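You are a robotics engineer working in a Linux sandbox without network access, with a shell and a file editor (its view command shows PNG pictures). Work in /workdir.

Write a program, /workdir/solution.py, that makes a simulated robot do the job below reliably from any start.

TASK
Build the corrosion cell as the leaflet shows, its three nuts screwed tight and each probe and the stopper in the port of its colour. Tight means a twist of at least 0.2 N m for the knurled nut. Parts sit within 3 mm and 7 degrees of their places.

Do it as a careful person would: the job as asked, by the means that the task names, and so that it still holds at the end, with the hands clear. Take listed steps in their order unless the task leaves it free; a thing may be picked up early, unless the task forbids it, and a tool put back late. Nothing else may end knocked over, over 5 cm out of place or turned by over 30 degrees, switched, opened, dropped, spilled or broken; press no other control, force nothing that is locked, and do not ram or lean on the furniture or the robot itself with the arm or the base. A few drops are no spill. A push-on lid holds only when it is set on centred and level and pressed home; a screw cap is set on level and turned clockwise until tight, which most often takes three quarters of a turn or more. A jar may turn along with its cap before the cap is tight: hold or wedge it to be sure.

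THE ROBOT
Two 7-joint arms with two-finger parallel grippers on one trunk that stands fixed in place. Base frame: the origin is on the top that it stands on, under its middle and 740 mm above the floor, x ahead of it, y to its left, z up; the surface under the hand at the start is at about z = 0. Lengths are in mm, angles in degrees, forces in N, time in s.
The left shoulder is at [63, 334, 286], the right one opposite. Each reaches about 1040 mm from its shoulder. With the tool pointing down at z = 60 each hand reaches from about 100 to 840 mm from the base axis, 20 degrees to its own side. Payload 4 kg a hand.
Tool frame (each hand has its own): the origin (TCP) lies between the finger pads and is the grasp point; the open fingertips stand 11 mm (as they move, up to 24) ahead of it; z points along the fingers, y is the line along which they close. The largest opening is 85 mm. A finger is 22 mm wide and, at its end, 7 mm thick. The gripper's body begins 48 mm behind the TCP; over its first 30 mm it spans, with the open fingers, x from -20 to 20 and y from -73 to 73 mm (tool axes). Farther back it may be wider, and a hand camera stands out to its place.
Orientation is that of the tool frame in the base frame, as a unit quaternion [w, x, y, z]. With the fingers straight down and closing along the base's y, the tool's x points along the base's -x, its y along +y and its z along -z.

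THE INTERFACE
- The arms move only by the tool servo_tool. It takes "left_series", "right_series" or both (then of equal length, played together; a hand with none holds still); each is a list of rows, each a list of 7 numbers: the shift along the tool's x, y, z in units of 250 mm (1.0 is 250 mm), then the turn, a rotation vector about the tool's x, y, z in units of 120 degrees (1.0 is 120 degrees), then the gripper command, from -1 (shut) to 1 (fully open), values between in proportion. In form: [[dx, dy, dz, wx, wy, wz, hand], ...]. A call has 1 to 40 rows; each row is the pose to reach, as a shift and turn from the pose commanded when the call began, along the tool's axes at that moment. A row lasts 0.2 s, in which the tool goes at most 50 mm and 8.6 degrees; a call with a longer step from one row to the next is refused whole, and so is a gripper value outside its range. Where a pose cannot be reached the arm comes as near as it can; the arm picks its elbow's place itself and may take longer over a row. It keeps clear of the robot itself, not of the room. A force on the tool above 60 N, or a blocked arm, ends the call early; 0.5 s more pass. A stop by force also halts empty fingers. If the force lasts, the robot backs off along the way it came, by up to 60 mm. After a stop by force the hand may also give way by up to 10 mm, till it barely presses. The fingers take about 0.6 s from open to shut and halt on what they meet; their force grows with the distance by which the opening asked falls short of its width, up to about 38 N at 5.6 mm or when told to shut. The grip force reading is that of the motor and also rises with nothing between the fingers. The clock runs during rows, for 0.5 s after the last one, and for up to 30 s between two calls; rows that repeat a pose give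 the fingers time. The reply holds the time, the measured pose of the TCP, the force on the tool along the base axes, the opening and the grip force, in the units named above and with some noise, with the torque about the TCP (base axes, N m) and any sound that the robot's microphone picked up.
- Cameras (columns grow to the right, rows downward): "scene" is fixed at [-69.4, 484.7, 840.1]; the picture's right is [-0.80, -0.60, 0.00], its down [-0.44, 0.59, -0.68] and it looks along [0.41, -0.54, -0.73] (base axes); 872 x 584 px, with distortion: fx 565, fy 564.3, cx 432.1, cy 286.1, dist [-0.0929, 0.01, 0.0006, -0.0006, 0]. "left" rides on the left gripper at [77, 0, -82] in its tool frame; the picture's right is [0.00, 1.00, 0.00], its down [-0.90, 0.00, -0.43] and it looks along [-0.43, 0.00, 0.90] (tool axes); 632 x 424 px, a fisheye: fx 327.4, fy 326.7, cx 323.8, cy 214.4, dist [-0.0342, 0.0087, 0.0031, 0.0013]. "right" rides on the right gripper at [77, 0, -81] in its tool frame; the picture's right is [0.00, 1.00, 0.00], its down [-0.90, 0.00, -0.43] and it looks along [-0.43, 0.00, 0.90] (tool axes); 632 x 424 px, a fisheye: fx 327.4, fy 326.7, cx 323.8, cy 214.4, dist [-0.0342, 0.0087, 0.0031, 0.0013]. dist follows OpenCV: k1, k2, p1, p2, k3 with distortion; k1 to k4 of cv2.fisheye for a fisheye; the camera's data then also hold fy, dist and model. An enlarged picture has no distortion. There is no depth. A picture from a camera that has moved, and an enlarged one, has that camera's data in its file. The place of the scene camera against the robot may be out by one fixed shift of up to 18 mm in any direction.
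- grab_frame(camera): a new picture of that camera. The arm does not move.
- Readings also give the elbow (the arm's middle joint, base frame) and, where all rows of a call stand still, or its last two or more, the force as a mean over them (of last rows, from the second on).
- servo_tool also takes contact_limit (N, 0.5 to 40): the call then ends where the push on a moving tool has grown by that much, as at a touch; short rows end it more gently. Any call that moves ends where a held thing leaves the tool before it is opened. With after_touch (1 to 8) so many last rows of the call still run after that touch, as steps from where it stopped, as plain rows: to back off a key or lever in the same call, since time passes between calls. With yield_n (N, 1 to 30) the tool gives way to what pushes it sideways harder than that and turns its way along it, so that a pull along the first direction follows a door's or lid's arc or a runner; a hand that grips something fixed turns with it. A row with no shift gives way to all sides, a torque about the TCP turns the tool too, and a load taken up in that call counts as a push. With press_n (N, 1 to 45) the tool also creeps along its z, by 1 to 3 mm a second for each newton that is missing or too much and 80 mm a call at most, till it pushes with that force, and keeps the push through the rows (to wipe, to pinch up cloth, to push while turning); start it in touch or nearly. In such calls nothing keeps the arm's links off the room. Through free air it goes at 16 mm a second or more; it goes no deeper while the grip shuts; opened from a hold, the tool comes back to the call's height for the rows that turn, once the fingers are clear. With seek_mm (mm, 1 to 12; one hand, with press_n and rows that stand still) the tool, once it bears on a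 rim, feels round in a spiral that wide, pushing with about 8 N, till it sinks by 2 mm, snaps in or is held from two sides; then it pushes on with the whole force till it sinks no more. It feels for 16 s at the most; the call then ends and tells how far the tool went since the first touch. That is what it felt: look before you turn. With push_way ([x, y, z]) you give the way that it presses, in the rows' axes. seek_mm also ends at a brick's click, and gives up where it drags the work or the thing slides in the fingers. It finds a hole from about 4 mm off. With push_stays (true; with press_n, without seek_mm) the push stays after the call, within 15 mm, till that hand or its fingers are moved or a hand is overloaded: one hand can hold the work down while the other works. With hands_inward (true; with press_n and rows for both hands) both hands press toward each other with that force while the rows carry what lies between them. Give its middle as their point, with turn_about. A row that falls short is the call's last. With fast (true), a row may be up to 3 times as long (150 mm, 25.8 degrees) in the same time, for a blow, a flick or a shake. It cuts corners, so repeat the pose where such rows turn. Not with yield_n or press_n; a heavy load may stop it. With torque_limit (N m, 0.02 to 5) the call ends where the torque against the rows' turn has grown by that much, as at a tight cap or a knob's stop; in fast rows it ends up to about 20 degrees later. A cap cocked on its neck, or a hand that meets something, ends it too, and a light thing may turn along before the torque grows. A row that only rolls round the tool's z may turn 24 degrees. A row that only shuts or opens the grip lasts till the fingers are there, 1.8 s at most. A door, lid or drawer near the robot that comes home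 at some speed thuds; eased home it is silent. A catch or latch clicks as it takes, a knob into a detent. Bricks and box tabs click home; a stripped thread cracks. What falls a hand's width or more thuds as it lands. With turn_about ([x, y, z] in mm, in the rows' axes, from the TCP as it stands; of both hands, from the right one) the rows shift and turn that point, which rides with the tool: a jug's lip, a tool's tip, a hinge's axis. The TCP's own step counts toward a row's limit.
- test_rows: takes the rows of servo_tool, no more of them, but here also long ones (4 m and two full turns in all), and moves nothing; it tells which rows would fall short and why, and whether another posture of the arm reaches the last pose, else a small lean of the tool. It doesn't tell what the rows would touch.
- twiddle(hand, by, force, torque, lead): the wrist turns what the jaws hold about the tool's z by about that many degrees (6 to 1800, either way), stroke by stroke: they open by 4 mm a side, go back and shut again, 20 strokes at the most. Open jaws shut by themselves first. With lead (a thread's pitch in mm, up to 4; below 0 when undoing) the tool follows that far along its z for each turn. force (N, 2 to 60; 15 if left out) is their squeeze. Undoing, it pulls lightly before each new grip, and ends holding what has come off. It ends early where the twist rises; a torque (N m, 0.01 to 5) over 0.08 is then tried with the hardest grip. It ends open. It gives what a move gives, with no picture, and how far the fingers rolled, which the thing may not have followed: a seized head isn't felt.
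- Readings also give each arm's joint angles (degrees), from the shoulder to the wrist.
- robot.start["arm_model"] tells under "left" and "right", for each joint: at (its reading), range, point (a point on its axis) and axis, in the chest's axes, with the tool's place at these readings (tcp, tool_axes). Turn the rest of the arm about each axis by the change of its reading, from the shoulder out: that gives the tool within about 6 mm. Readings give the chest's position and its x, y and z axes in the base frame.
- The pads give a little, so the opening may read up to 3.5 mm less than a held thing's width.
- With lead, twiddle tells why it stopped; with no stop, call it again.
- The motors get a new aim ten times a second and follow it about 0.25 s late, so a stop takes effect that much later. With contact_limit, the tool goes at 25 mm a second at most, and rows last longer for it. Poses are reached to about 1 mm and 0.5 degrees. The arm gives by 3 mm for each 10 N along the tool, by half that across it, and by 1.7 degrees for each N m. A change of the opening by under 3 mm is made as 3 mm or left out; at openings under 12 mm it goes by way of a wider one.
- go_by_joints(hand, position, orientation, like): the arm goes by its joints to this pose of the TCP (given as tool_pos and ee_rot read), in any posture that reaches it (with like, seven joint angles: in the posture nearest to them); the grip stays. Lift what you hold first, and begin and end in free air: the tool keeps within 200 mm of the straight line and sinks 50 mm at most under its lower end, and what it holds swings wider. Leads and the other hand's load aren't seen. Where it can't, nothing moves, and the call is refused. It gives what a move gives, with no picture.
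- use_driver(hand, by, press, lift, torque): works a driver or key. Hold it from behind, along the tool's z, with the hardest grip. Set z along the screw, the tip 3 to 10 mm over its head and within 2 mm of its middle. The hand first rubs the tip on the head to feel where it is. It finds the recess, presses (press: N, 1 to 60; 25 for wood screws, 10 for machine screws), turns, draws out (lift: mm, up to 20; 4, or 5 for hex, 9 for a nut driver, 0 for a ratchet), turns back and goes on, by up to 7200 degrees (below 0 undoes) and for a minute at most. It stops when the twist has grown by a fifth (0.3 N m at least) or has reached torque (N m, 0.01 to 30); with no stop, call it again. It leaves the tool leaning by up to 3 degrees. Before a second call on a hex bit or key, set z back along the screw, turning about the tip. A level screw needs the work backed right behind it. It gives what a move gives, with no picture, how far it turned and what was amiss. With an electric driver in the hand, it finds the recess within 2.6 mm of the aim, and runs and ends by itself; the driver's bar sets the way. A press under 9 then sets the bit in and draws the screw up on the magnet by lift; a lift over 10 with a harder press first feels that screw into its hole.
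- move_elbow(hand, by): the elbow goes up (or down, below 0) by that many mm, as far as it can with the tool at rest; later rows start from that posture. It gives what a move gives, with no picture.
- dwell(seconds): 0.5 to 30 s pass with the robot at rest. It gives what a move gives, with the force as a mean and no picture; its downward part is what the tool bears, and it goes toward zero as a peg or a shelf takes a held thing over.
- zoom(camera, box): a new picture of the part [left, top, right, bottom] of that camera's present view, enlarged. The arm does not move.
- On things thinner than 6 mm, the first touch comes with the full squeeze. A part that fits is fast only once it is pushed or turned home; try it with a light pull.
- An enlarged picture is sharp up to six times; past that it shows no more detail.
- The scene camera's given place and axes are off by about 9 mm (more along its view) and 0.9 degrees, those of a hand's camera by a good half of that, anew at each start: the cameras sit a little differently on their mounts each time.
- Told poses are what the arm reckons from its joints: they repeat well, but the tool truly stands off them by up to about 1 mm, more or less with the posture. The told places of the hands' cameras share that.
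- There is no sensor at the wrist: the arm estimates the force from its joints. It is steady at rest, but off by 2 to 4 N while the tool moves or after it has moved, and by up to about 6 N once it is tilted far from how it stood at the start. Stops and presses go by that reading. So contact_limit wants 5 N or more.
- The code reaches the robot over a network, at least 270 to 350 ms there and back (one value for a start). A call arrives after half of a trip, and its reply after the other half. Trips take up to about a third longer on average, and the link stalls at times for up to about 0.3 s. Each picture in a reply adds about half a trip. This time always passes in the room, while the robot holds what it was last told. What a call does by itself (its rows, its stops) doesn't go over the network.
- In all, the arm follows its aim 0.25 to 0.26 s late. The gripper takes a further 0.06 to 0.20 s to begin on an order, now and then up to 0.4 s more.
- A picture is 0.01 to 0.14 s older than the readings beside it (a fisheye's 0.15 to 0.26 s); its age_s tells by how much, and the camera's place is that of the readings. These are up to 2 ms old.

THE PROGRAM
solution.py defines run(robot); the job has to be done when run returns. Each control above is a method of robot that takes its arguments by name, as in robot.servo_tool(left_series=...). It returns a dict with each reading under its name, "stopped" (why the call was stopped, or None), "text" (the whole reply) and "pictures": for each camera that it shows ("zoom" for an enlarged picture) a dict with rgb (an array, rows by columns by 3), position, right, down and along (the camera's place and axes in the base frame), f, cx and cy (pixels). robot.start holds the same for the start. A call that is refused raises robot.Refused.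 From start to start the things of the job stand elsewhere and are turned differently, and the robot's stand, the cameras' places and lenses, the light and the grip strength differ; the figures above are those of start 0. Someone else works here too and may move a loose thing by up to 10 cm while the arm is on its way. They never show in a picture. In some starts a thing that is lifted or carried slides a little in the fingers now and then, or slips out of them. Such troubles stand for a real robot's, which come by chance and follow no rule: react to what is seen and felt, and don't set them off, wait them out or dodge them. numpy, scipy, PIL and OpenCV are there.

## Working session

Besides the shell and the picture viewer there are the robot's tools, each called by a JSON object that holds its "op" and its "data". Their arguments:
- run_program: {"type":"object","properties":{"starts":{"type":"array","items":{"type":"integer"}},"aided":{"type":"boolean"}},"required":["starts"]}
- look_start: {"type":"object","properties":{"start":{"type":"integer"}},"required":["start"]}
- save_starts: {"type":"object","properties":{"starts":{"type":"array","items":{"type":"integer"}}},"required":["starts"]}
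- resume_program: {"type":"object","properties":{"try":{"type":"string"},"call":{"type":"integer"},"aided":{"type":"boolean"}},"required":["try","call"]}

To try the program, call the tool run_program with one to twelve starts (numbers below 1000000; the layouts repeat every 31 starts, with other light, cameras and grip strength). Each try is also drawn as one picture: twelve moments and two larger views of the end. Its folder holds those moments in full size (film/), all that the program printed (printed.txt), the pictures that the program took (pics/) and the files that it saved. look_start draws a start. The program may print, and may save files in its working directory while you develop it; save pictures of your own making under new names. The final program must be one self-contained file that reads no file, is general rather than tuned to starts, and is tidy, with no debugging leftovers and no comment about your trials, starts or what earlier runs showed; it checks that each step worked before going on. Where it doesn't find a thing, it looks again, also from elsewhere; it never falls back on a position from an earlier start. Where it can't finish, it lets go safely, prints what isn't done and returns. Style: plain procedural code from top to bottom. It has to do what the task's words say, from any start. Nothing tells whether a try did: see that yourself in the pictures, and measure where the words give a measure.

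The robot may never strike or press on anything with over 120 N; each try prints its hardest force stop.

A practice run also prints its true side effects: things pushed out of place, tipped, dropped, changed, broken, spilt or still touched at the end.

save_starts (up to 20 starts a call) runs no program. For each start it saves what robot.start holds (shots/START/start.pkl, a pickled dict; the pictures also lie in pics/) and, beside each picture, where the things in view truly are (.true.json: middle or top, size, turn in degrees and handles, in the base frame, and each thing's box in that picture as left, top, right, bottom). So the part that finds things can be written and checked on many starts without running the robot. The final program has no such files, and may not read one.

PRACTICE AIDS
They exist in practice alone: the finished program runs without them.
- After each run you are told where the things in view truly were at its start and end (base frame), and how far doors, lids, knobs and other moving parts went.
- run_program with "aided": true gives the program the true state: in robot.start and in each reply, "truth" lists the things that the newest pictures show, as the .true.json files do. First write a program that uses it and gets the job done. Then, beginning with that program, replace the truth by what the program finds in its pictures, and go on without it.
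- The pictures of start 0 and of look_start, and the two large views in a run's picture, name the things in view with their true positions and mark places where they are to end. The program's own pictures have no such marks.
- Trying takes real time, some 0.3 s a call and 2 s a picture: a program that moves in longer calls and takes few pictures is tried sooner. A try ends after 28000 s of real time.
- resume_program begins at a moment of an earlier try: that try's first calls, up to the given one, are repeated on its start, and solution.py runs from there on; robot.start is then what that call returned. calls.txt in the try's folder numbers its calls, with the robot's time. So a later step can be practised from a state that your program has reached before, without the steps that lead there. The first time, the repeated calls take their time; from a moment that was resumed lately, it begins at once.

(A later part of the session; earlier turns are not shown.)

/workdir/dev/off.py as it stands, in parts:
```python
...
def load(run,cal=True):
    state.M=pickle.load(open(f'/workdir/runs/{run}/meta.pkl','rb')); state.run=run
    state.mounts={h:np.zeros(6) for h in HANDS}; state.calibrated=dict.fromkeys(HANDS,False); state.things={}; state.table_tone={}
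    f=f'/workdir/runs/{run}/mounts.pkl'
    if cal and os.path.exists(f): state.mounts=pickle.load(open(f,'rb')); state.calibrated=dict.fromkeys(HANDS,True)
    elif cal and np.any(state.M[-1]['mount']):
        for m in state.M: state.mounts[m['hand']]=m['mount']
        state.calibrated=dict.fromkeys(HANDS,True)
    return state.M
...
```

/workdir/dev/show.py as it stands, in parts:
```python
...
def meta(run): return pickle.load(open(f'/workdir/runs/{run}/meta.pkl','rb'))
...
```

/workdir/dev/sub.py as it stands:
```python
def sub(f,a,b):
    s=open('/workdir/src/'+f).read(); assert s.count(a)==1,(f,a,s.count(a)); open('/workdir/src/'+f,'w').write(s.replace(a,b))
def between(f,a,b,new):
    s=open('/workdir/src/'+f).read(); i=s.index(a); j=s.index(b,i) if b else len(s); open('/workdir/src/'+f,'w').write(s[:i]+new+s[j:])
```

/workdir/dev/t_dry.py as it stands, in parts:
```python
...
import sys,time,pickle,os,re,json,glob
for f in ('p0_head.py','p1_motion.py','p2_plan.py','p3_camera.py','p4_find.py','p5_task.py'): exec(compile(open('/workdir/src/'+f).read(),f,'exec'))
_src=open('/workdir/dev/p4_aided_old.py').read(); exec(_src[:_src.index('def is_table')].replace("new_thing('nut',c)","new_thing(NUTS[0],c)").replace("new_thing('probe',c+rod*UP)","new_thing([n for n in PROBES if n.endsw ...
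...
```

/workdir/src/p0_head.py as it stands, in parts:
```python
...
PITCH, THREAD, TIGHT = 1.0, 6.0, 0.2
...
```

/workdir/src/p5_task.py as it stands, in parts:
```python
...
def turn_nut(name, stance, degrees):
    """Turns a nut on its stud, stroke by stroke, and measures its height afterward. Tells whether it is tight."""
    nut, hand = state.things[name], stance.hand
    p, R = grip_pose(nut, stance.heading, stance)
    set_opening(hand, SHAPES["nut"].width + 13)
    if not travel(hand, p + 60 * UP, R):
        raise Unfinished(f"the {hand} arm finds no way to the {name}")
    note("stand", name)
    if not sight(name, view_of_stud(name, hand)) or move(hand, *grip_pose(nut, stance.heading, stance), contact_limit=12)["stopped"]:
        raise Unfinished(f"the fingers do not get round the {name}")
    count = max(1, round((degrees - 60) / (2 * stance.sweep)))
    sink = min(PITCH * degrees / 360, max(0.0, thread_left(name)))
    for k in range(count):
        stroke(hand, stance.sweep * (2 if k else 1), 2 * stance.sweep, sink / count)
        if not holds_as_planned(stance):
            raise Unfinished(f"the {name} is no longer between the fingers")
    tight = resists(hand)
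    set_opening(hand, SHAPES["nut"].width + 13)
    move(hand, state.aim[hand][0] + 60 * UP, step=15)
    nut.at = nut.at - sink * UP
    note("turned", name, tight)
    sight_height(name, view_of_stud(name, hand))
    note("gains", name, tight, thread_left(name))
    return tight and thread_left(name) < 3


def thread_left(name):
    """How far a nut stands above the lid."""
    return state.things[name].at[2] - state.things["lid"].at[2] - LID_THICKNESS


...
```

{"op": "run_program", "data": {"starts": [93,94,95,96,97,99,100,105,107,108], "aided": true}}

```text
start 93: the program ran to its end; ended at 1887 s after 799 calls; force stops 0; side effects: none; picture: runs/019_start93/film.png
truly, at the start (base frame, mm): cell base middle [326.0, -121.0, 61.0], turned 25.0 degrees; polished sample disc middle [212.0, 123.0, 7.0], turned 100.0 degrees; masking cap middle [154.0, -48.0, 6.0], turned -12.0 degrees; cell tube middle [311.0, 328.0, 40.0], turned 136.0 degrees; cell lid middle [358.0, 111.0, 15.0], turned -6.0 degrees; graphite electrode middle [408.0, -304.0, 84.0], turned -168.0 degrees; graphite electrode middle [379.0, -413.0, 84.0], turned -168.0 degrees; gas tube middle [368.0, -364.0, 82.0], turned -168.0 degrees; temperature probe middle [429.0, -402.0, 88.0], turned -168.0 degrees; port stopper middle [357.0, -315.0, 105.0], turned -168.0 degrees; reference electrode middle [419.0, -353.0, 72.0], turned -168.0 degrees; knurled nut middle [115.0, -154.0, 8.0], turned -13.0 degrees; knurled nut middle [254.0, -298.0, 8.0], turned 35.0 degrees; knurled nut middle [145.0, -401.0, 8.0], turned 45.0 degrees; leaflet middle [609.0, -208.0, 133.0], turned -89.0 degrees; electrode holder middle [393.0, -359.0, 50.0], turned -78.0 degrees
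truly, at the end (base frame, mm): cell base middle [326.0, -121.0, 61.0], turned 25.0 degrees; masking cap middle [325.0, -121.0, 25.0], turned 18.0 degrees; cell tube middle [326.0, -121.0, 54.0], turned -11.0 degrees; cell lid middle [323.0, -113.0, 109.0], turned 24.0 degrees; graphite electrode middle [353.0, -96.0, 87.0], turned -168.0 degrees; graphite electrode middle [291.0, -125.0, 87.0], turned -115.0 degrees; gas tube middle [311.0, -88.0, 86.0], turned -49.0 degrees; temperature probe middle [319.0, -156.0, 91.0], turned -98.0 degrees; port stopper middle [358.0, -139.0, 109.0], turned -127.0 degrees; reference electrode middle [327.0, -121.0, 95.0], turned -97.0 degrees; knurled nut middle [297.0, -58.0, 112.0], turned -87.0 degrees; knurled nut middle [277.0, -169.0, 112.0], turned 79.0 degrees; knurled nut middle [395.0, -115.0, 112.0], turned 176.0 degrees; electrode holder middle [393.0, -359.0, 50.0], turned -78.0 degrees; steel coupon middle [309.0, -865.0, 116.0], turned -89.0 degrees; steel coupon middle [370.0, -864.0, 116.0], turned -91.0 degrees

start 94: the program ran to its end; ended at 2633 s after 1086 calls; force stops 0; side effects: none; picture: runs/019_start94/film.png
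truly, at the start (base frame, mm): cell base middle [324.0, 163.0, 61.0], turned -23.0 degrees; polished sample disc middle [254.0, 546.0, 7.0], turned -86.0 degrees; masking cap middle [108.0, 520.0, 6.0], turned 48.0 degrees; cell tube middle [224.0, 366.0, 40.0], turned -55.0 degrees; cell lid middle [454.0, 487.0, 15.0], turned -54.0 degrees; graphite electrode middle [311.0, -36.0, 84.0], turned -149.0 degrees; graphite electrode middle [318.0, -148.0, 84.0], turned -149.0 degrees; gas tube middle [293.0, -105.0, 82.0], turned -149.0 degrees; temperature probe middle [363.0, -121.0, 88.0], turned -149.0 degrees; port stopper middle [267.0, -63.0, 105.0], turned -149.0 degrees; reference electrode middle [337.0, -78.0, 72.0], turned -149.0 degrees; knurled nut middle [168.0, 222.0, 8.0], turned 26.0 degrees; knurled nut middle [466.0, 66.0, 8.0], turned -97.0 degrees; knurled nut middle [115.0, 2.0, 8.0], turned 29.0 degrees; electrode holder middle [315.0, -92.0, 50.0], turned -59.0 degrees; leaflet middle [604.0, 85.0, 133.0], turned -90.0 degrees
truly, at the end (base frame, mm): cell base middle [324.0, 163.0, 61.0], turned -23.0 degrees; masking cap middle [324.0, 163.0, 25.0], turned 16.0 degrees; cell tube middle [324.0, 164.0, 54.0], turned 37.0 degrees; cell lid middle [327.0, 171.0, 109.0], turned -23.0 degrees; graphite electrode middle [297.0, 186.0, 87.0], turned -49.0 degrees; graphite electrode middle [360.0, 160.0, 87.0], turned -65.0 degrees; gas tube middle [338.0, 197.0, 86.0], turned -119.0 degrees; temperature probe middle [293.0, 144.0, 91.0], turned -98.0 degrees; port stopper middle [332.0, 127.0, 109.0], turned -139.0 degrees; reference electrode middle [324.0, 163.0, 95.0], turned -168.0 degrees; knurled nut middle [255.0, 166.0, 112.0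], turned -168.0 degrees; knurled nut middle [351.0, 227.0, 112.0], turned 19.0 degrees; knurled nut middle [375.0, 116.0, 112.0], turned 26.0 degrees; steel coupon middle [309.0, -565.0, 116.0], turned -89.0 degrees; steel coupon middle [370.0, -564.0, 116.0], turned -91.0 degrees; steel coupon middle [249.0, -564.0, 116.0], turned -89.0 degrees

start 95: the program ran to its end; ended at 1728 s after 755 calls; force stops 0; side effects: none; picture: runs/019_start95/film.png
truly, at the start (base frame, mm): cell base middle [203.0, 45.0, 61.0], turned -90.0 degrees; polished sample disc middle [201.0, 376.0, 7.0], turned 137.0 degrees; masking cap middle [291.0, 333.0, 6.0], turned -64.0 degrees; cell tube middle [171.0, 219.0, 40.0], turned -18.0 degrees; cell lid middle [486.0, 277.0, 15.0], turned 114.0 degrees; graphite electrode middle [340.0, -142.0, 84.0], turned 152.0 degrees; graphite electrode middle [248.0, -206.0, 84.0], turned 152.0 degrees; gas tube middle [271.0, -162.0, 82.0], turned 152.0 degrees; temperature probe middle [294.0, -230.0, 88.0], turned 152.0 degrees; port stopper middle [294.0, -118.0, 105.0], turned 152.0 degrees; reference electrode middle [317.0, -186.0, 72.0], turned 152.0 degrees; knurled nut middle [367.0, 14.0, 8.0], turned 41.0 degrees; knurled nut middle [453.0, -151.0, 8.0], turned 129.0 degrees; knurled nut middle [166.0, -73.0, 8.0], turned -97.0 degrees; electrode holder middle [294.0, -174.0, 50.0], turned -118.0 degrees; leaflet middle [604.0, -65.0, 133.0], turned -90.0 degrees
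truly, at the end (base frame, mm): cell base middle [203.0, 45.0, 61.0], turned -90.0 degrees; masking cap middle [203.0, 46.0, 25.0], turned -125.0 degrees; cell tube middle [203.0, 45.0, 54.0], turned -47.0 degrees; cell lid middle [212.0, 45.0, 109.0], turned -90.0 degrees; graphite electrode middle [214.0, 79.0, 87.0], turned 82.0 degrees; graphite electrode middle [214.0, 10.0, 87.0], turned 133.0 degrees; gas tube middle [239.0, 45.0, 86.0], turned -138.0 degrees; temperature probe middle [174.0, 66.0, 91.0], turned 162.0 degrees; port stopper middle [174.0, 24.0, 109.0], turned 164.0 degrees; reference electrode middle [203.0, 46.0, 95.0], turned -157.0 degrees; knurled nut middle [272.0, 45.0, 112.0], turned -17.0 degrees; knurled nut middle [180.0, 110.0, 112.0], turned 141.0 degrees; knurled nut middle [179.0, -20.0, 112.0], turned -98.0 degrees; steel coupon middle [309.0, -715.0, 116.0], turned -89.0 degrees; steel coupon middle [370.0, -714.0, 116.0], turned -91.0 degrees; steel coupon middle [249.0, -714.0, 116.0], turned -89.0 degrees

start 96: the program ran to its end; ended at 2208 s after 946 calls; force stops 0; side effects: none; picture: runs/019_start96/film.png
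truly, at the start (base frame, mm): cell base middle [295.0, -236.0, 61.0], turned -72.0 degrees; polished sample disc middle [261.0, 158.0, 7.0], turned 77.0 degrees; masking cap middle [358.0, 117.0, 6.0], turned 12.0 degrees; cell tube middle [152.0, -1.0, 40.0], turned -7.0 degrees; cell lid middle [536.0, 61.0, 15.0], turned -54.0 degrees; graphite electrode middle [303.0, -404.0, 84.0], turned -170.0 degrees; graphite electrode middle [270.0, -512.0, 84.0], turned -170.0 degrees; gas tube middle [261.0, -463.0, 82.0], turned -170.0 degrees; temperature probe middle [321.0, -503.0, 88.0], turned -170.0 degrees; port stopper middle [252.0, -413.0, 105.0], turned -170.0 degrees; reference electrode middle [312.0, -453.0, 72.0], turned -170.0 degrees; knurled nut middle [98.0, -463.0, 8.0], turned 102.0 degrees; knurled nut middle [440.0, -338.0, 8.0], turned 79.0 degrees; knurled nut middle [93.0, -220.0, 8.0], turned -69.0 degrees; electrode holder middle [286.0, -458.0, 50.0], turned -80.0 degrees; leaflet middle [601.0, -324.0, 133.0], turned -90.0 degrees
truly, at the end (base frame, mm): cell base middle [295.0, -236.0, 61.0], turned -72.0 degrees; masking cap middle [295.0, -236.0, 25.0], turned 12.0 degrees; cell tube middle [295.0, -237.0, 54.0], turned -57.0 degrees; cell lid middle [304.0, -234.0, 109.0], turned -72.0 degrees; graphite electrode middle [317.0, -266.0, 87.0], turned 118.0 degrees; graphite electrode middle [296.0, -200.0, 87.0], turned -21.0 degrees; gas tube middle [330.0, -225.0, 86.0], turned -119.0 degrees; temperature probe middle [261.0, -225.0, 91.0], turned -180.0 degrees; port stopper middle [275.0, -265.0, 109.0], turned -37.0 degrees; reference electrode middle [296.0, -236.0, 95.0], turned -110.0 degrees; knurled nut middle [293.0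, -305.0, 112.0], turned 38.0 degrees; knurled nut middle [361.0, -214.0, 112.0], turned 93.0 degrees; knurled nut middle [253.0, -182.0, 112.0], turned 169.0 degrees; electrode holder middle [286.0, -458.0, 50.0], turned -80.0 degrees

start 97: the program ran to its end; ended at 1848 s after 745 calls; force stops 0; side effects: none; picture: runs/019_start97/film.png
truly, at the start (base frame, mm): cell base middle [310.0, -98.0, 61.0], turned 94.0 degrees; polished sample disc middle [139.0, -64.0, 7.0], turned -139.0 degrees; masking cap middle [292.0, 318.0, 6.0], turned 82.0 degrees; cell tube middle [154.0, 168.0, 40.0], turned 79.0 degrees; cell lid middle [437.0, 105.0, 15.0], turned -3.0 degrees; graphite electrode middle [274.0, -287.0, 84.0], turned -165.0 degrees; graphite electrode middle [250.0, -397.0, 84.0], turned -165.0 degrees; gas tube middle [237.0, -348.0, 82.0], turned -165.0 degrees; temperature probe middle [300.0, -383.0, 88.0], turned -165.0 degrees; port stopper middle [224.0, -300.0, 105.0], turned -165.0 degrees; reference electrode middle [287.0, -335.0, 72.0], turned -165.0 degrees; knurled nut middle [414.0, -345.0, 8.0], turned -17.0 degrees; knurled nut middle [98.0, -197.0, 8.0], turned -44.0 degrees; knurled nut middle [154.0, -356.0, 8.0], turned -30.0 degrees; leaflet middle [583.0, -252.0, 133.0], turned -92.0 degrees; electrode holder middle [262.0, -342.0, 50.0], turned -75.0 degrees
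truly, at the end (base frame, mm): cell base middle [311.0, -98.0, 61.0], turned 94.0 degrees; masking cap middle [311.0, -98.0, 25.0], turned 142.0 degrees; cell tube middle [311.0, -98.0, 54.0], turned 90.0 degrees; cell lid middle [303.0, -99.0, 109.0], turned 94.0 degrees; graphite electrode middle [298.0, -64.0, 87.0], turned -95.0 degrees; graphite electrode middle [303.0, -133.0, 87.0], turned 145.0 degrees; gas tube middle [275.0, -101.0, 86.0], turned -104.0 degrees; temperature probe middle [342.0, -117.0, 91.0], turned -36.0 degrees; port stopper middle [339.0, -75.0, 109.0], turned -175.0 degrees; reference electrode middle [311.0, -98.0, 95.0], turned -95.0 degrees; knurled nut middle [242.0, -103.0, 112.0], turned -58.0 degrees; knurled nut middle [339.0, -161.0, 112.0], turned -172.0 degrees; knurled nut middle [329.0, -31.0, 112.0], turned 156.0 degrees; electrode holder middle [262.0, -342.0, 50.0], turned -75.0 degrees; steel coupon middle [309.0, -865.0, 116.0], turned -89.0 degrees; steel coupon middle [370.0, -864.0, 116.0], turned -91.0 degrees

start 99: the program ran to its end; ended at 2241 s after 914 calls; force stops 0; side effects: none; picture: runs/019_start99/film.png
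truly, at the start (base frame, mm): cell base middle [249.0, 68.0, 61.0], turned 154.0 degrees; polished sample disc middle [451.0, 182.0, 7.0], turned 43.0 degrees; masking cap middle [56.0, 430.0, 6.0], turned 38.0 degrees; cell tube middle [291.0, 423.0, 40.0], turned -87.0 degrees; cell lid middle [490.0, 373.0, 15.0], turned 108.0 degrees; graphite electrode middle [348.0, -130.0, 84.0], turned 161.0 degrees; graphite electrode middle [266.0, -208.0, 84.0], turned 161.0 degrees; gas tube middle [283.0, -161.0, 82.0], turned 161.0 degrees; temperature probe middle [315.0, -225.0, 88.0], turned 161.0 degrees; port stopper middle [299.0, -113.0, 105.0], turned 161.0 degrees; reference electrode middle [332.0, -178.0, 72.0], turned 161.0 degrees; knurled nut middle [467.0, -127.0, 8.0], turned -136.0 degrees; knurled nut middle [422.0, 64.0, 8.0], turned -132.0 degrees; knurled nut middle [181.0, -164.0, 8.0], turned 111.0 degrees; electrode holder middle [307.0, -169.0, 50.0], turned -109.0 degrees; leaflet middle [604.0, -15.0, 133.0], turned -90.0 degrees
truly, at the end (base frame, mm): cell base middle [250.0, 68.0, 61.0], turned 154.0 degrees; masking cap middle [249.0, 69.0, 25.0], turned -132.0 degrees; cell tube middle [250.0, 68.0, 54.0], turned 123.0 degrees; cell lid middle [247.0, 61.0, 109.0], turned 154.0 degrees; graphite electrode middle [215.0, 73.0, 87.0], turned 151.0 degrees; graphite electrode middle [277.0, 43.0, 87.0], turned -160.0 degrees; gas tube middle [235.0, 36.0, 86.0], turned -179.0 degrees; temperature probe middle [283.0, 85.0, 91.0], turned -120.0 degrees; port stopper middle [244.0, 104.0, 109.0], turned -160.0 degrees; reference electrode middle [251.0, 68.0, 95.0], turned -169.0 degrees; knurled nut middle [202.0, 118.0, 112.0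], turned 131.0 degrees; knurled nut middle [220.0, 6.0, 112.0], turned -158.0 degrees; knurled nut middle [318.0, 61.0, 112.0], turned -114.0 degrees; steel coupon middle [309.0, -665.0, 116.0], turned -89.0 degrees; steel coupon middle [370.0, -664.0, 116.0], turned -91.0 degrees; steel coupon middle [249.0, -664.0, 116.0], turned -89.0 degrees

start 100: the program ran to its end; ended at 1761 s after 721 calls; force stops 0; side effects: none; picture: runs/019_start100/film.png
truly, at the start (base frame, mm): cell base middle [341.0, 172.0, 61.0], turned 155.0 degrees; polished sample disc middle [126.0, 410.0, 7.0], turned -115.0 degrees; masking cap middle [291.0, 446.0, 6.0], turned 26.0 degrees; cell tube middle [59.0, 137.0, 40.0], turned 75.0 degrees; cell lid middle [522.0, 450.0, 15.0], turned 53.0 degrees; graphite electrode middle [316.0, -64.0, 84.0], turned -166.0 degrees; graphite electrode middle [289.0, -174.0, 84.0], turned -166.0 degrees; gas tube middle [277.0, -125.0, 82.0], turned -166.0 degrees; temperature probe middle [340.0, -162.0, 88.0], turned -166.0 degrees; port stopper middle [266.0, -77.0, 105.0], turned -166.0 degrees; reference electrode middle [328.0, -113.0, 72.0], turned -166.0 degrees; knurled nut middle [438.0, -37.0, 8.0], turned 63.0 degrees; knurled nut middle [174.0, -9.0, 8.0], turned -77.0 degrees; knurled nut middle [129.0, -129.0, 8.0], turned -100.0 degrees; electrode holder middle [303.0, -119.0, 50.0], turned -76.0 degrees; leaflet middle [588.0, -28.0, 133.0], turned -84.0 degrees
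truly, at the end (base frame, mm): cell base middle [341.0, 172.0, 61.0], turned 155.0 degrees; masking cap middle [339.0, 173.0, 25.0], turned -64.0 degrees; cell tube middle [341.0, 173.0, 54.0], turned 35.0 degrees; cell lid middle [337.0, 164.0, 109.0], turned 154.0 degrees; graphite electrode middle [367.0, 147.0, 87.0], turned 166.0 degrees; graphite electrode middle [305.0, 177.0, 87.0], turned -166.0 degrees; gas tube middle [325.0, 140.0, 86.0], turned -119.0 degrees; temperature probe middle [373.0, 189.0, 91.0], turned -106.0 degrees; port stopper middle [334.0, 207.0, 109.0], turned -146.0 degrees; reference electrode middle [341.0, 173.0, 95.0], turned -166.0 degrees; knurled nut middle [292.0, 221.0, 112.0], turned 53.0 degrees; knurled nut middle [409.0, 166.0, 112.0], turned -58.0 degrees; knurled nut middle [311.0, 110.0, 112.0], turned -107.0 degrees; steel coupon middle [309.0, -665.0, 116.0], turned -89.0 degrees; steel coupon middle [370.0, -664.0, 116.0], turned -91.0 degrees; steel coupon middle [249.0, -664.0, 116.0], turned -89.0 degrees

start 105: the program ran to its end; ended at 2035 s after 842 calls; force stops 0; side effects: none; picture: runs/019_start105/film.png
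truly, at the start (base frame, mm): cell base middle [306.0, -40.0, 61.0], turned -88.0 degrees; polished sample disc middle [112.0, 190.0, 7.0], turned -14.0 degrees; masking cap middle [326.0, 364.0, 6.0], turned -119.0 degrees; cell tube middle [299.0, 150.0, 40.0], turned 99.0 degrees; cell lid middle [500.0, 252.0, 15.0], turned 3.0 degrees; graphite electrode middle [302.0, -225.0, 84.0], turned -176.0 degrees; graphite electrode middle [257.0, -328.0, 84.0], turned -176.0 degrees; gas tube middle [254.0, -279.0, 82.0], turned -176.0 degrees; temperature probe middle [309.0, -325.0, 88.0], turned -176.0 degrees; port stopper middle [250.0, -229.0, 105.0], turned -176.0 degrees; reference electrode middle [305.0, -275.0, 72.0], turned -176.0 degrees; knurled nut middle [80.0, -11.0, 8.0], turned 157.0 degrees; knurled nut middle [175.0, -49.0, 8.0], turned 15.0 degrees; knurled nut middle [386.0, -259.0, 8.0], turned -59.0 degrees; electrode holder middle [279.0, -277.0, 50.0], turned -86.0 degrees; leaflet middle [594.0, -69.0, 133.0], turned -88.0 degrees
truly, at the end (base frame, mm): cell base middle [306.0, -40.0, 61.0], turned -88.0 degrees; masking cap middle [306.0, -40.0, 25.0], turned -180.0 degrees; cell tube middle [306.0, -41.0, 54.0], turned 69.0 degrees; cell lid middle [315.0, -39.0, 109.0], turned -88.0 degrees; graphite electrode middle [319.0, -74.0, 87.0], turned -105.0 degrees; graphite electrode middle [316.0, -6.0, 87.0], turned 175.0 degrees; gas tube middle [342.0, -38.0, 86.0], turned -106.0 degrees; temperature probe middle [276.0, -19.0, 91.0], turned -46.0 degrees; port stopper middle [277.0, -62.0, 109.0], turned 143.0 degrees; reference electrode middle [306.0, -39.0, 95.0], turned -85.0 degrees; knurled nut middle [284.0, -106.0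, 112.0], turned 117.0 degrees; knurled nut middle [280.0, 24.0, 112.0], turned 83.0 degrees; knurled nut middle [375.0, -38.0, 112.0], turned -56.0 degrees; steel coupon middle [309.0, -765.0, 116.0], turned -89.0 degrees; steel coupon middle [370.0, -764.0, 116.0], turned -91.0 degrees; steel coupon middle [249.0, -764.0, 116.0], turned -89.0 degrees
Turned home, but not felt to be tight: second nut.

start 107: the program ran to its end; ended at 1818 s after 757 calls; force stops 0; side effects: none; picture: runs/019_start107/film.png
truly, at the start (base frame, mm): cell base middle [277.0, -112.0, 61.0], turned 7.0 degrees; polished sample disc middle [119.0, 202.0, 7.0], turned 41.0 degrees; masking cap middle [199.0, 203.0, 6.0], turned -114.0 degrees; cell tube middle [124.0, 74.0, 40.0], turned 7.0 degrees; cell lid middle [373.0, 123.0, 15.0], turned -104.0 degrees; graphite electrode middle [363.0, -347.0, 84.0], turned 180.0 degrees; graphite electrode middle [311.0, -447.0, 84.0], turned 180.0 degrees; gas tube middle [311.0, -397.0, 82.0], turned 180.0 degrees; temperature probe middle [363.0, -447.0, 88.0], turned 180.0 degrees; port stopper middle [311.0, -347.0, 105.0], turned 180.0 degrees; reference electrode middle [363.0, -397.0, 72.0], turned 180.0 degrees; knurled nut middle [446.0, -398.0, 8.0], turned 94.0 degrees; knurled nut middle [214.0, -360.0, 8.0], turned -14.0 degrees; knurled nut middle [141.0, -214.0, 8.0], turned 68.0 degrees; steel coupon middle [370.0, -864.0, 116.0], turned -91.0 degrees; electrode holder middle [337.0, -397.0, 50.0], turned -90.0 degrees
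truly, at the end (base frame, mm): cell base middle [277.0, -112.0, 61.0], turned 7.0 degrees; masking cap middle [277.0, -112.0, 25.0], turned -144.0 degrees; cell tube middle [277.0, -112.0, 54.0], turned -34.0 degrees; cell lid middle [277.0, -103.0, 109.0], turned 7.0 degrees; graphite electrode middle [311.0, -97.0, 87.0], turned -170.0 degrees; graphite electrode middle [243.0, -104.0, 87.0], turned -129.0 degrees; gas tube middle [274.0, -76.0, 86.0], turned -61.0 degrees; temperature probe middle [260.0, -143.0, 91.0], turned -110.0 degrees; port stopper middle [302.0, -138.0, 109.0], turned -140.0 degrees; reference electrode middle [278.0, -111.0, 95.0], turned -91.0 degrees; knurled nut middle [269.0, -43.0, 112.0], turned 106.0 degrees; knurled nut middle [344.0, -128.0, 112.0], turned 11.0 degrees; knurled nut middle [215.0, -143.0, 112.0], turned -34.0 degrees; electrode holder middle [337.0, -397.0, 50.0], turned -90.0 degrees; steel coupon middle [309.0, -865.0, 116.0], turned -89.0 degrees; steel coupon middle [370.0, -864.0, 116.0], turned -91.0 degrees

start 108: the program ran to its end; ended at 1653 s after 701 calls; force stops 0; side effects: none; picture: runs/019_start108/film.png
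truly, at the start (base frame, mm): cell base middle [212.0, 30.0, 61.0], turned 15.0 degrees; polished sample disc middle [328.0, 368.0, 7.0], turned -52.0 degrees; masking cap middle [130.0, 427.0, 6.0], turned 159.0 degrees; cell tube middle [202.0, 233.0, 40.0], turned 163.0 degrees; cell lid middle [505.0, 274.0, 15.0], turned 97.0 degrees; graphite electrode middle [224.0, -181.0, 84.0], turned -156.0 degrees; graphite electrode middle [217.0, -293.0, 84.0], turned -156.0 degrees; gas tube middle [196.0, -248.0, 82.0], turned -156.0 degrees; temperature probe middle [264.0, -272.0, 88.0], turned -156.0 degrees; port stopper middle [176.0, -202.0, 105.0], turned -156.0 degrees; reference electrode middle [244.0, -227.0, 72.0], turned -156.0 degrees; knurled nut middle [355.0, 15.0, 8.0], turned 91.0 degrees; knurled nut middle [433.0, -77.0, 8.0], turned 65.0 degrees; knurled nut middle [341.0, -271.0, 8.0], turned -62.0 degrees; leaflet middle [581.0, -95.0, 133.0], turned -92.0 degrees; electrode holder middle [220.0, -237.0, 50.0], turned -66.0 degrees
truly, at the end (base frame, mm): cell base middle [212.0, 30.0, 61.0], turned 14.0 degrees; masking cap middle [212.0, 31.0, 25.0], turned 39.0 degrees; cell tube middle [212.0, 30.0, 54.0], turned 114.0 degrees; cell lid middle [210.0, 38.0, 109.0], turned 14.0 degrees; graphite electrode middle [243.0, 49.0, 87.0], turned -16.0 degrees; graphite electrode middle [177.0, 33.0, 87.0], turned -46.0 degrees; gas tube middle [204.0, 64.0, 86.0], turned 144.0 degrees; temperature probe middle [199.0, -4.0, 91.0], turned 124.0 degrees; port stopper middle [240.0, 6.0, 109.0], turned -106.0 degrees; reference electrode middle [212.0, 30.0, 95.0], turned -106.0 degrees; knurled nut middle [155.0, -9.0, 112.0], turned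 33.0 degrees; knurled nut middle [195.0, 97.0, 112.0], turned 42.0 degrees; knurled nut middle [281.0, 23.0, 112.0], turned -39.0 degrees; steel coupon middle [309.0, -715.0, 116.0], turned -89.0 degrees; steel coupon middle [370.0, -714.0, 116.0], turned -91.0 degrees; steel coupon middle [249.0, -714.0, 116.0], turned -89.0 degrees
```

```bash
cd /workdir && cp -r src dev/src_019 && python3 dev/sum.py $(ls runs | grep ^019_) | cut -c1-1100
```

```text
019_start100 grip 29.5 | 240:jump(disc@enter [0.0, 0.2, -2.7] 0.63) 243:touch disc [0.31, -0.89, 1.68] F0.8 705:touch first nut [0.13, 0.28, 10.48] SEEK F2.6 875:touch second nut [-0.16, -0.18, 9.9] SEEK F2.4 T1.1 T1.5 T2.1 T0.9 T1.5 T2.4 T0.8 F2.3 T1.5 T1.4 

019_start105 grip 28.6 | 394:SLIP(lifted lid at [501.7, 243.9, 241.7]) 399:find_again lid 580:touch first nut [1.1, 0.02, 10.89] SEEK T0.8 F1.7 T0.4 T0.1 T2.3 T-0.1 T0.2 F1.5 F0.4 T0.2 T3.1 T-0.1 T3.0 T3.0 T3.2 1620:SLIP(gripped reference electrode at [305.9, -275.7, 187.1]) 1623:find_again reference electrode 

019_start107 grip 38.6 | 331:low(tube@take0 0.03) 334:find_again tube 605:jump(lid@stand [1.2, -2.4, -0.5] 0.93) F1.0 807:touch second nut [0.74, -0.68, 11.2] SEEK F-0.1 1019:jump(lid@over [1.6, 2.2, 0.1] 0.87) 1049:jump(lid@stand [1.6, -2.0, 0.2] 0.88) F1.1 T1.0 T0.3 T0.7 T1.2 T0.5 T0.9 T1.3 T0.5 T0.9 1793:low(probe@over 0.38) 1798:low(probe@enter 0.33) 

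019_start108 grip 44.5 | F1.1 F2.3 F2.1 T1.7 T1.3 T0.9 T2.2 T1.5 T0.9 T2.2 T1.5 T0.8 1628:low(probe@over 0.28) 1632:low(probe@enter 0.37) 

019_start93 grip 40.6 | 353:jump(tube@over [-0.1, 0.2, -6.0] 0.27) 406:SLIP(gripped lid at [357.7, 102.6, 148.2]) 410:find_again lid 521:low(lid@take0 0.07) 523:find_again lid 718:touch third nut [0.37, -0.4, 11.13] SEEK 841:jump(nut@turned [-0.1, -0.1, 2.5] 0.78) F2.8 895:touch first nut [-0.53, 0.36, 9.43] SEEK F1.7 1125:touch second nut [-0.24, 0.24, 9.75] SEEK F2.0 T2.5 F1.1 T1.7 T2.7 1461:jump(nut@turned [-0.1, 0.1, 2.5] 0.86) T2.5 T1.8 T2.8 T2.3 T1.6 

019_start94 grip 23.5 | 267:low(cap@take0 0.04) 270:find_again cap 638:touch first nut [0.39, -0.49, 9.89] SEEK T1.8 780:SLIP(gripped second nut at [168.1, 221.6, 122.8]) 784:find_again second nut 901:find_again second nut 1007:SLIP(gripped second nut at [70.6, -141.8, 97.5]) 1010:find_again second nut 1119:jump(nut@lifted [-0.2, -0.1, 2.8] 0.66) 1158:jump(nut@after [4.5, -1.7, 0.0] 0.74) 1191:SLIP(lifted second nut at [158.7, -142.2, 139.3]) 1196:find_again second nut 1324:jump(nut@after [-0.0, -4.1, 0.0] 0.72) 1401:low(nut@take0 0.44) 1404:find_again second nut F0.9 F2.2 T0.8 F0.5 T0.3 T1.1 T0.6 T0.5 T0.9 T1.1 T0.3 

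019_start95 grip 41.7 | 569:touch third nut [-0.21, 0.22, 9.72] SEEK F1.6 T2.4 934:touch first nut [-0.25, 0.08, 10.04] SEEK F2.1 T1.6 T2.2 T1.8 T1.7 T2.2 T1.9 T1.7 T2.1 T1.9 1692:low(probe@lifted 0.34) 1716:touch gas tube [0.11, 0.23, 1.93] 

019_start96 grip 38.6 | 212:SLIP(gripped disc at [260.4, 158.9, 92.4]) 215:find_again disc 432:touch cap [0.27, -0.41, 1.51] 589:low(nut@take45 0.07) 591:find_again second nut 711:touch second nut [-0.12, 0.24, 10.25] SEEK F1.2 917:touch third nut [-0.28, -0.06, 10.97] SEEK F1.4 1058:SLIP(lifted first nut at [165.5, -405.8, 188.9]) 1063:find_again first nut 1161:SLIP(gripped first nut at [130.0, -527.5, 112.3]) 1165:find_again first nut 1338:low(nut@lifted 0.46) T1.9 T1.2 1613:jump(nut@turned [-0.1, 0.0, 2.5] 0.67) T2.5 T1.8 T1.1 T2.7 T1.7 T1.2 T2.2 T2.0 

019_start97 grip 43.5 | 485:touch first nut [-0.66, -0.36, 9.89] SEEK T1.3 661:touch second nut [0.17, 0.14, 10.59] SEEK T1.7 916:touch third nut [-0.32, 0.51, 10.09] SEEK F2.4 T1.0 T2.3 T1.4 T1.0 T2.6 T1.6 T0.8 T3.3 T1.5 T3.2 T2.5 

019_start99 grip 22.4 | 534:touch third nut [-0.52, -0.04, 10.75] SEEK T0.4 693:SLIP(lifted first nut at [181.5, -165.3, 197.8]) 699:find_again first nut 830:low(nut@after 0.31) 830:find_again first nut 1088:low(nut@lifted 0.42) 1226:touch first nut [0.61, 0.08, 10.48] SEEK T1.4 1399:jump(lid@over [-1.4, 2.1, 0.2] 0.87) 1407:touch second nut [-0.24, -0.28, 9.64] SEEK 1518:jump(nut@turned [-0.1, 0.3, 3.1] 0.68) T3.2 T0.5 T1.0 1632:jump(lid@stand [-1.8, 2.0, 0.0] 0.9) T2.0 F-0.5 1731:jump(lid@stand [2.4, 1.0, 0.0] 0.95) T1.0 1776:jump(lid@stand [-2.0, 2.1, -0.0] 0.89) T1.9 T0.4 T1.2 1890:jump(lid@stand [-1.8, 1.8, 0.2] 0.91) T2.2 

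base@after:0.86/0.95 base@enter:0.69/0.92 base@over:0.83/0.94 base@study:0.79/0.91 cap@after:0.80/0.86 cap@enter:0.79/0.88 cap@lifted:0.68/0.79 cap@over:0.73/0.83 cap@take0:0.04/0.94 cap@take45:0.92/0.95 disc@after:0.64/0.69 disc@enter:0.57/0.71 disc@lifted:0.72/0.91 disc@over:0.60/0.74 disc@take0:0.58/0.73 disc@take45:0.57/0.80 holder@cal:0.72/0.72 in_port:0.71/1.00 lid@after:0.90/0.95 lid@enter:0.80/0.93 lid@lifted:0.88/0.93 lid@over:0.83/0.93 lid@stand:0.88/0.95 lid@take0:0.07/0.99 lid@take45:0.99/0.99 lid@touch:0.91/0.95 lid@turned:0.86/0.95 nut@after:0.31/0.81 nut@enter:0.51/0.81 nut@lifted:0.42/0.85 nut@over:0.49/0.84 nut@stand:0.60/0.78 nut@take0:0.44/0.78 nut@take45:0.07/0.90 nut@touch:0.72/0.88 nut@turned:0.56/0.78 probe@enter:0.33/0.65 probe@lifted:0.34/0.65 probe@over:0.28/0.65 probe@take0:0.66/0.77 probe@take45:0.68/0.91 tube@after:0.48/0.59 tube@enter:0.37/0.56 tube@lifted:0.31/0.42 tube@over:0.27/0.48 tube@take0:0.03/0.41 tube@take45:0.35/0.47
```

```bash
cd /workdir; ls runs/019_start99 | grep -v "^v[0-9]"; grep -n "torque_limit" runs/019_start99/log.txt | cut -c1-330
```

```text
calls.txt
film
film.png
log.txt
meta.pkl
pics
printed.txt
solution.py
412:   274 servo l [219.6, 5.5, 131.0] F [-1.3, -2.8, 0.2] Tz 0.14 w 26.6 21.9 j [35, 27, -38, 116, 23, 44, 46] {'torque_limit': 0.2} ['stopped in row 18 (left hand): the torque grew by the amount asked; the commanded pose is now the measured one']
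785:   537 servo l [318.6, 60.8, 132.2] F [-2.3, 0.6, 1.5] Tz 0.11 w 26.6 22.1 j [20, 27, -35, 114, 21, 45, 36] {'torque_limit': 0.2} ['stopped in row 10 (left hand): the torque grew by the amount asked; the commanded pose is now the measured one']
870:   594 servo r [202.1, 118.2, 131.9] F [0.3, 1.3, 1.8] Tz 0.33 w 26.6 22.3 j [92, 35, 31, 98, -21, 54, -58] {'torque_limit': 0.2} ['stopped in row 19 (right hand): the torque grew by the amount asked; the commanded pose is now the measured one']
894:   611 servo l [219.9, 5.5, 131.2] F [-1.8, -1.4, 0.7] Tz -0.11 w 26.3 21.8 j [43, 24, -27, 117, 16, 42, 13] {'torque_limit': 0.2} ['stopped in row 3 (left hand): the torque grew by the amount asked; the commanded pose is now the measured one']
917:   627 servo l [318.9, 59.5, 132.2] F [-1.1, 0.2, 2.2] Tz 0.08 w 26.3 21.7 j [26, 26, -27, 114, 17, 44, 21] {'torque_limit': 0.2} ['stopped in row 3 (left hand): the torque grew by the amount asked; the commanded pose is now the measured one']
941:   644 servo r [202.9, 119.0, 133.5] F [0.1, 0.2, 0.6] Tz 0.31 w 26.6 21.6 j [85, 33, 20, 97, -13, 52, -21] {'torque_limit': 0.2} ['stopped in row 2 (right hand): the torque grew by the amount asked; the commanded pose is now the measured one']
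964:   660 servo l [221.2, 6.4, 131.3] F [-1.6, 3.0, 1.9] Tz 0.1 w 26.6 21.5 j [32, 28, -43, 116, 27, 46, 59] {'torque_limit': 0.2} 
986:   675 servo l [318.9, 59.6, 132.0] F [-1.2, -0.7, 0.7] Tz -0.12 w 26.3 21.7 j [24, 26, -30, 114, 18, 44, 28] {'torque_limit': 0.2} ['stopped in row 6 (left hand): the torque grew by the amount asked; the commanded pose is now the measured one']
1009:   691 servo r [202.8, 118.9, 132.5] F [0.9, 0.2, 0.9] Tz 0.33 w 26.6 21.8 j [86, 34, 20, 97, -14, 52, -21] {'torque_limit': 0.2} ['stopped in row 2 (right hand): the torque grew by the amount asked; the commanded pose is now the measured one']
1031:   706 servo l [219.9, 5.8, 131.0] F [-0.1, -0.7, 1.1] Tz 0.0 w 26.3 21.8 j [38, 26, -33, 116, 20, 43, 32] {'torque_limit': 0.2} ['stopped in row 11 (left hand): the torque grew by the amount asked; the commanded pose is now the measured one']
1052:   720 servo l [318.9, 59.9, 132.7] F [0.0, -2.0, 0.7] Tz -0.16 w 26.6 21.8 j [26, 26, -27, 114, 16, 44, 20] {'torque_limit': 0.2} ['stopped in row 3 (left hand): the torque grew by the amount asked; the commanded pose is now the measured one']
1074:   735 servo r [202.7, 118.8, 133.2] F [0.0, 0.4, 0.5] Tz 0.1 w 26.6 22.0 j [86, 33, 21, 97, -14, 52, -22] {'torque_limit': 0.2} ['stopped in row 3 (right hand): the torque grew by the amount asked; the commanded pose is now the measured one']
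```

```bash
cd /workdir && python3 - <<'EOF'
import sys; sys.path.insert(0,'dev')
from sub import *
sub('p5_task.py','return tight and thread_left(name) < 3','return tight and thread_left(name) < 0.75 * THREAD')
import pickle,cv2,numpy as np,glob
ims=[]
for r in sorted(glob.glob('runs/019_*')):
    m=pickle.load(open(r+'/meta.pkl','rb')); i=len(m)-1
    im=cv2.imread(f'{r}/v{i:03d}.png')[90:390,170:480]; cv2.putText(im,r[-3:],(3,15),0,0.5,(0,0,255),1); ims.append(im)
cv2.imwrite('pics/m.png',np.vstack([np.hstack(ims[:5]),np.hstack(ims[5:])]))
EOF
```

```text
(no output)
```

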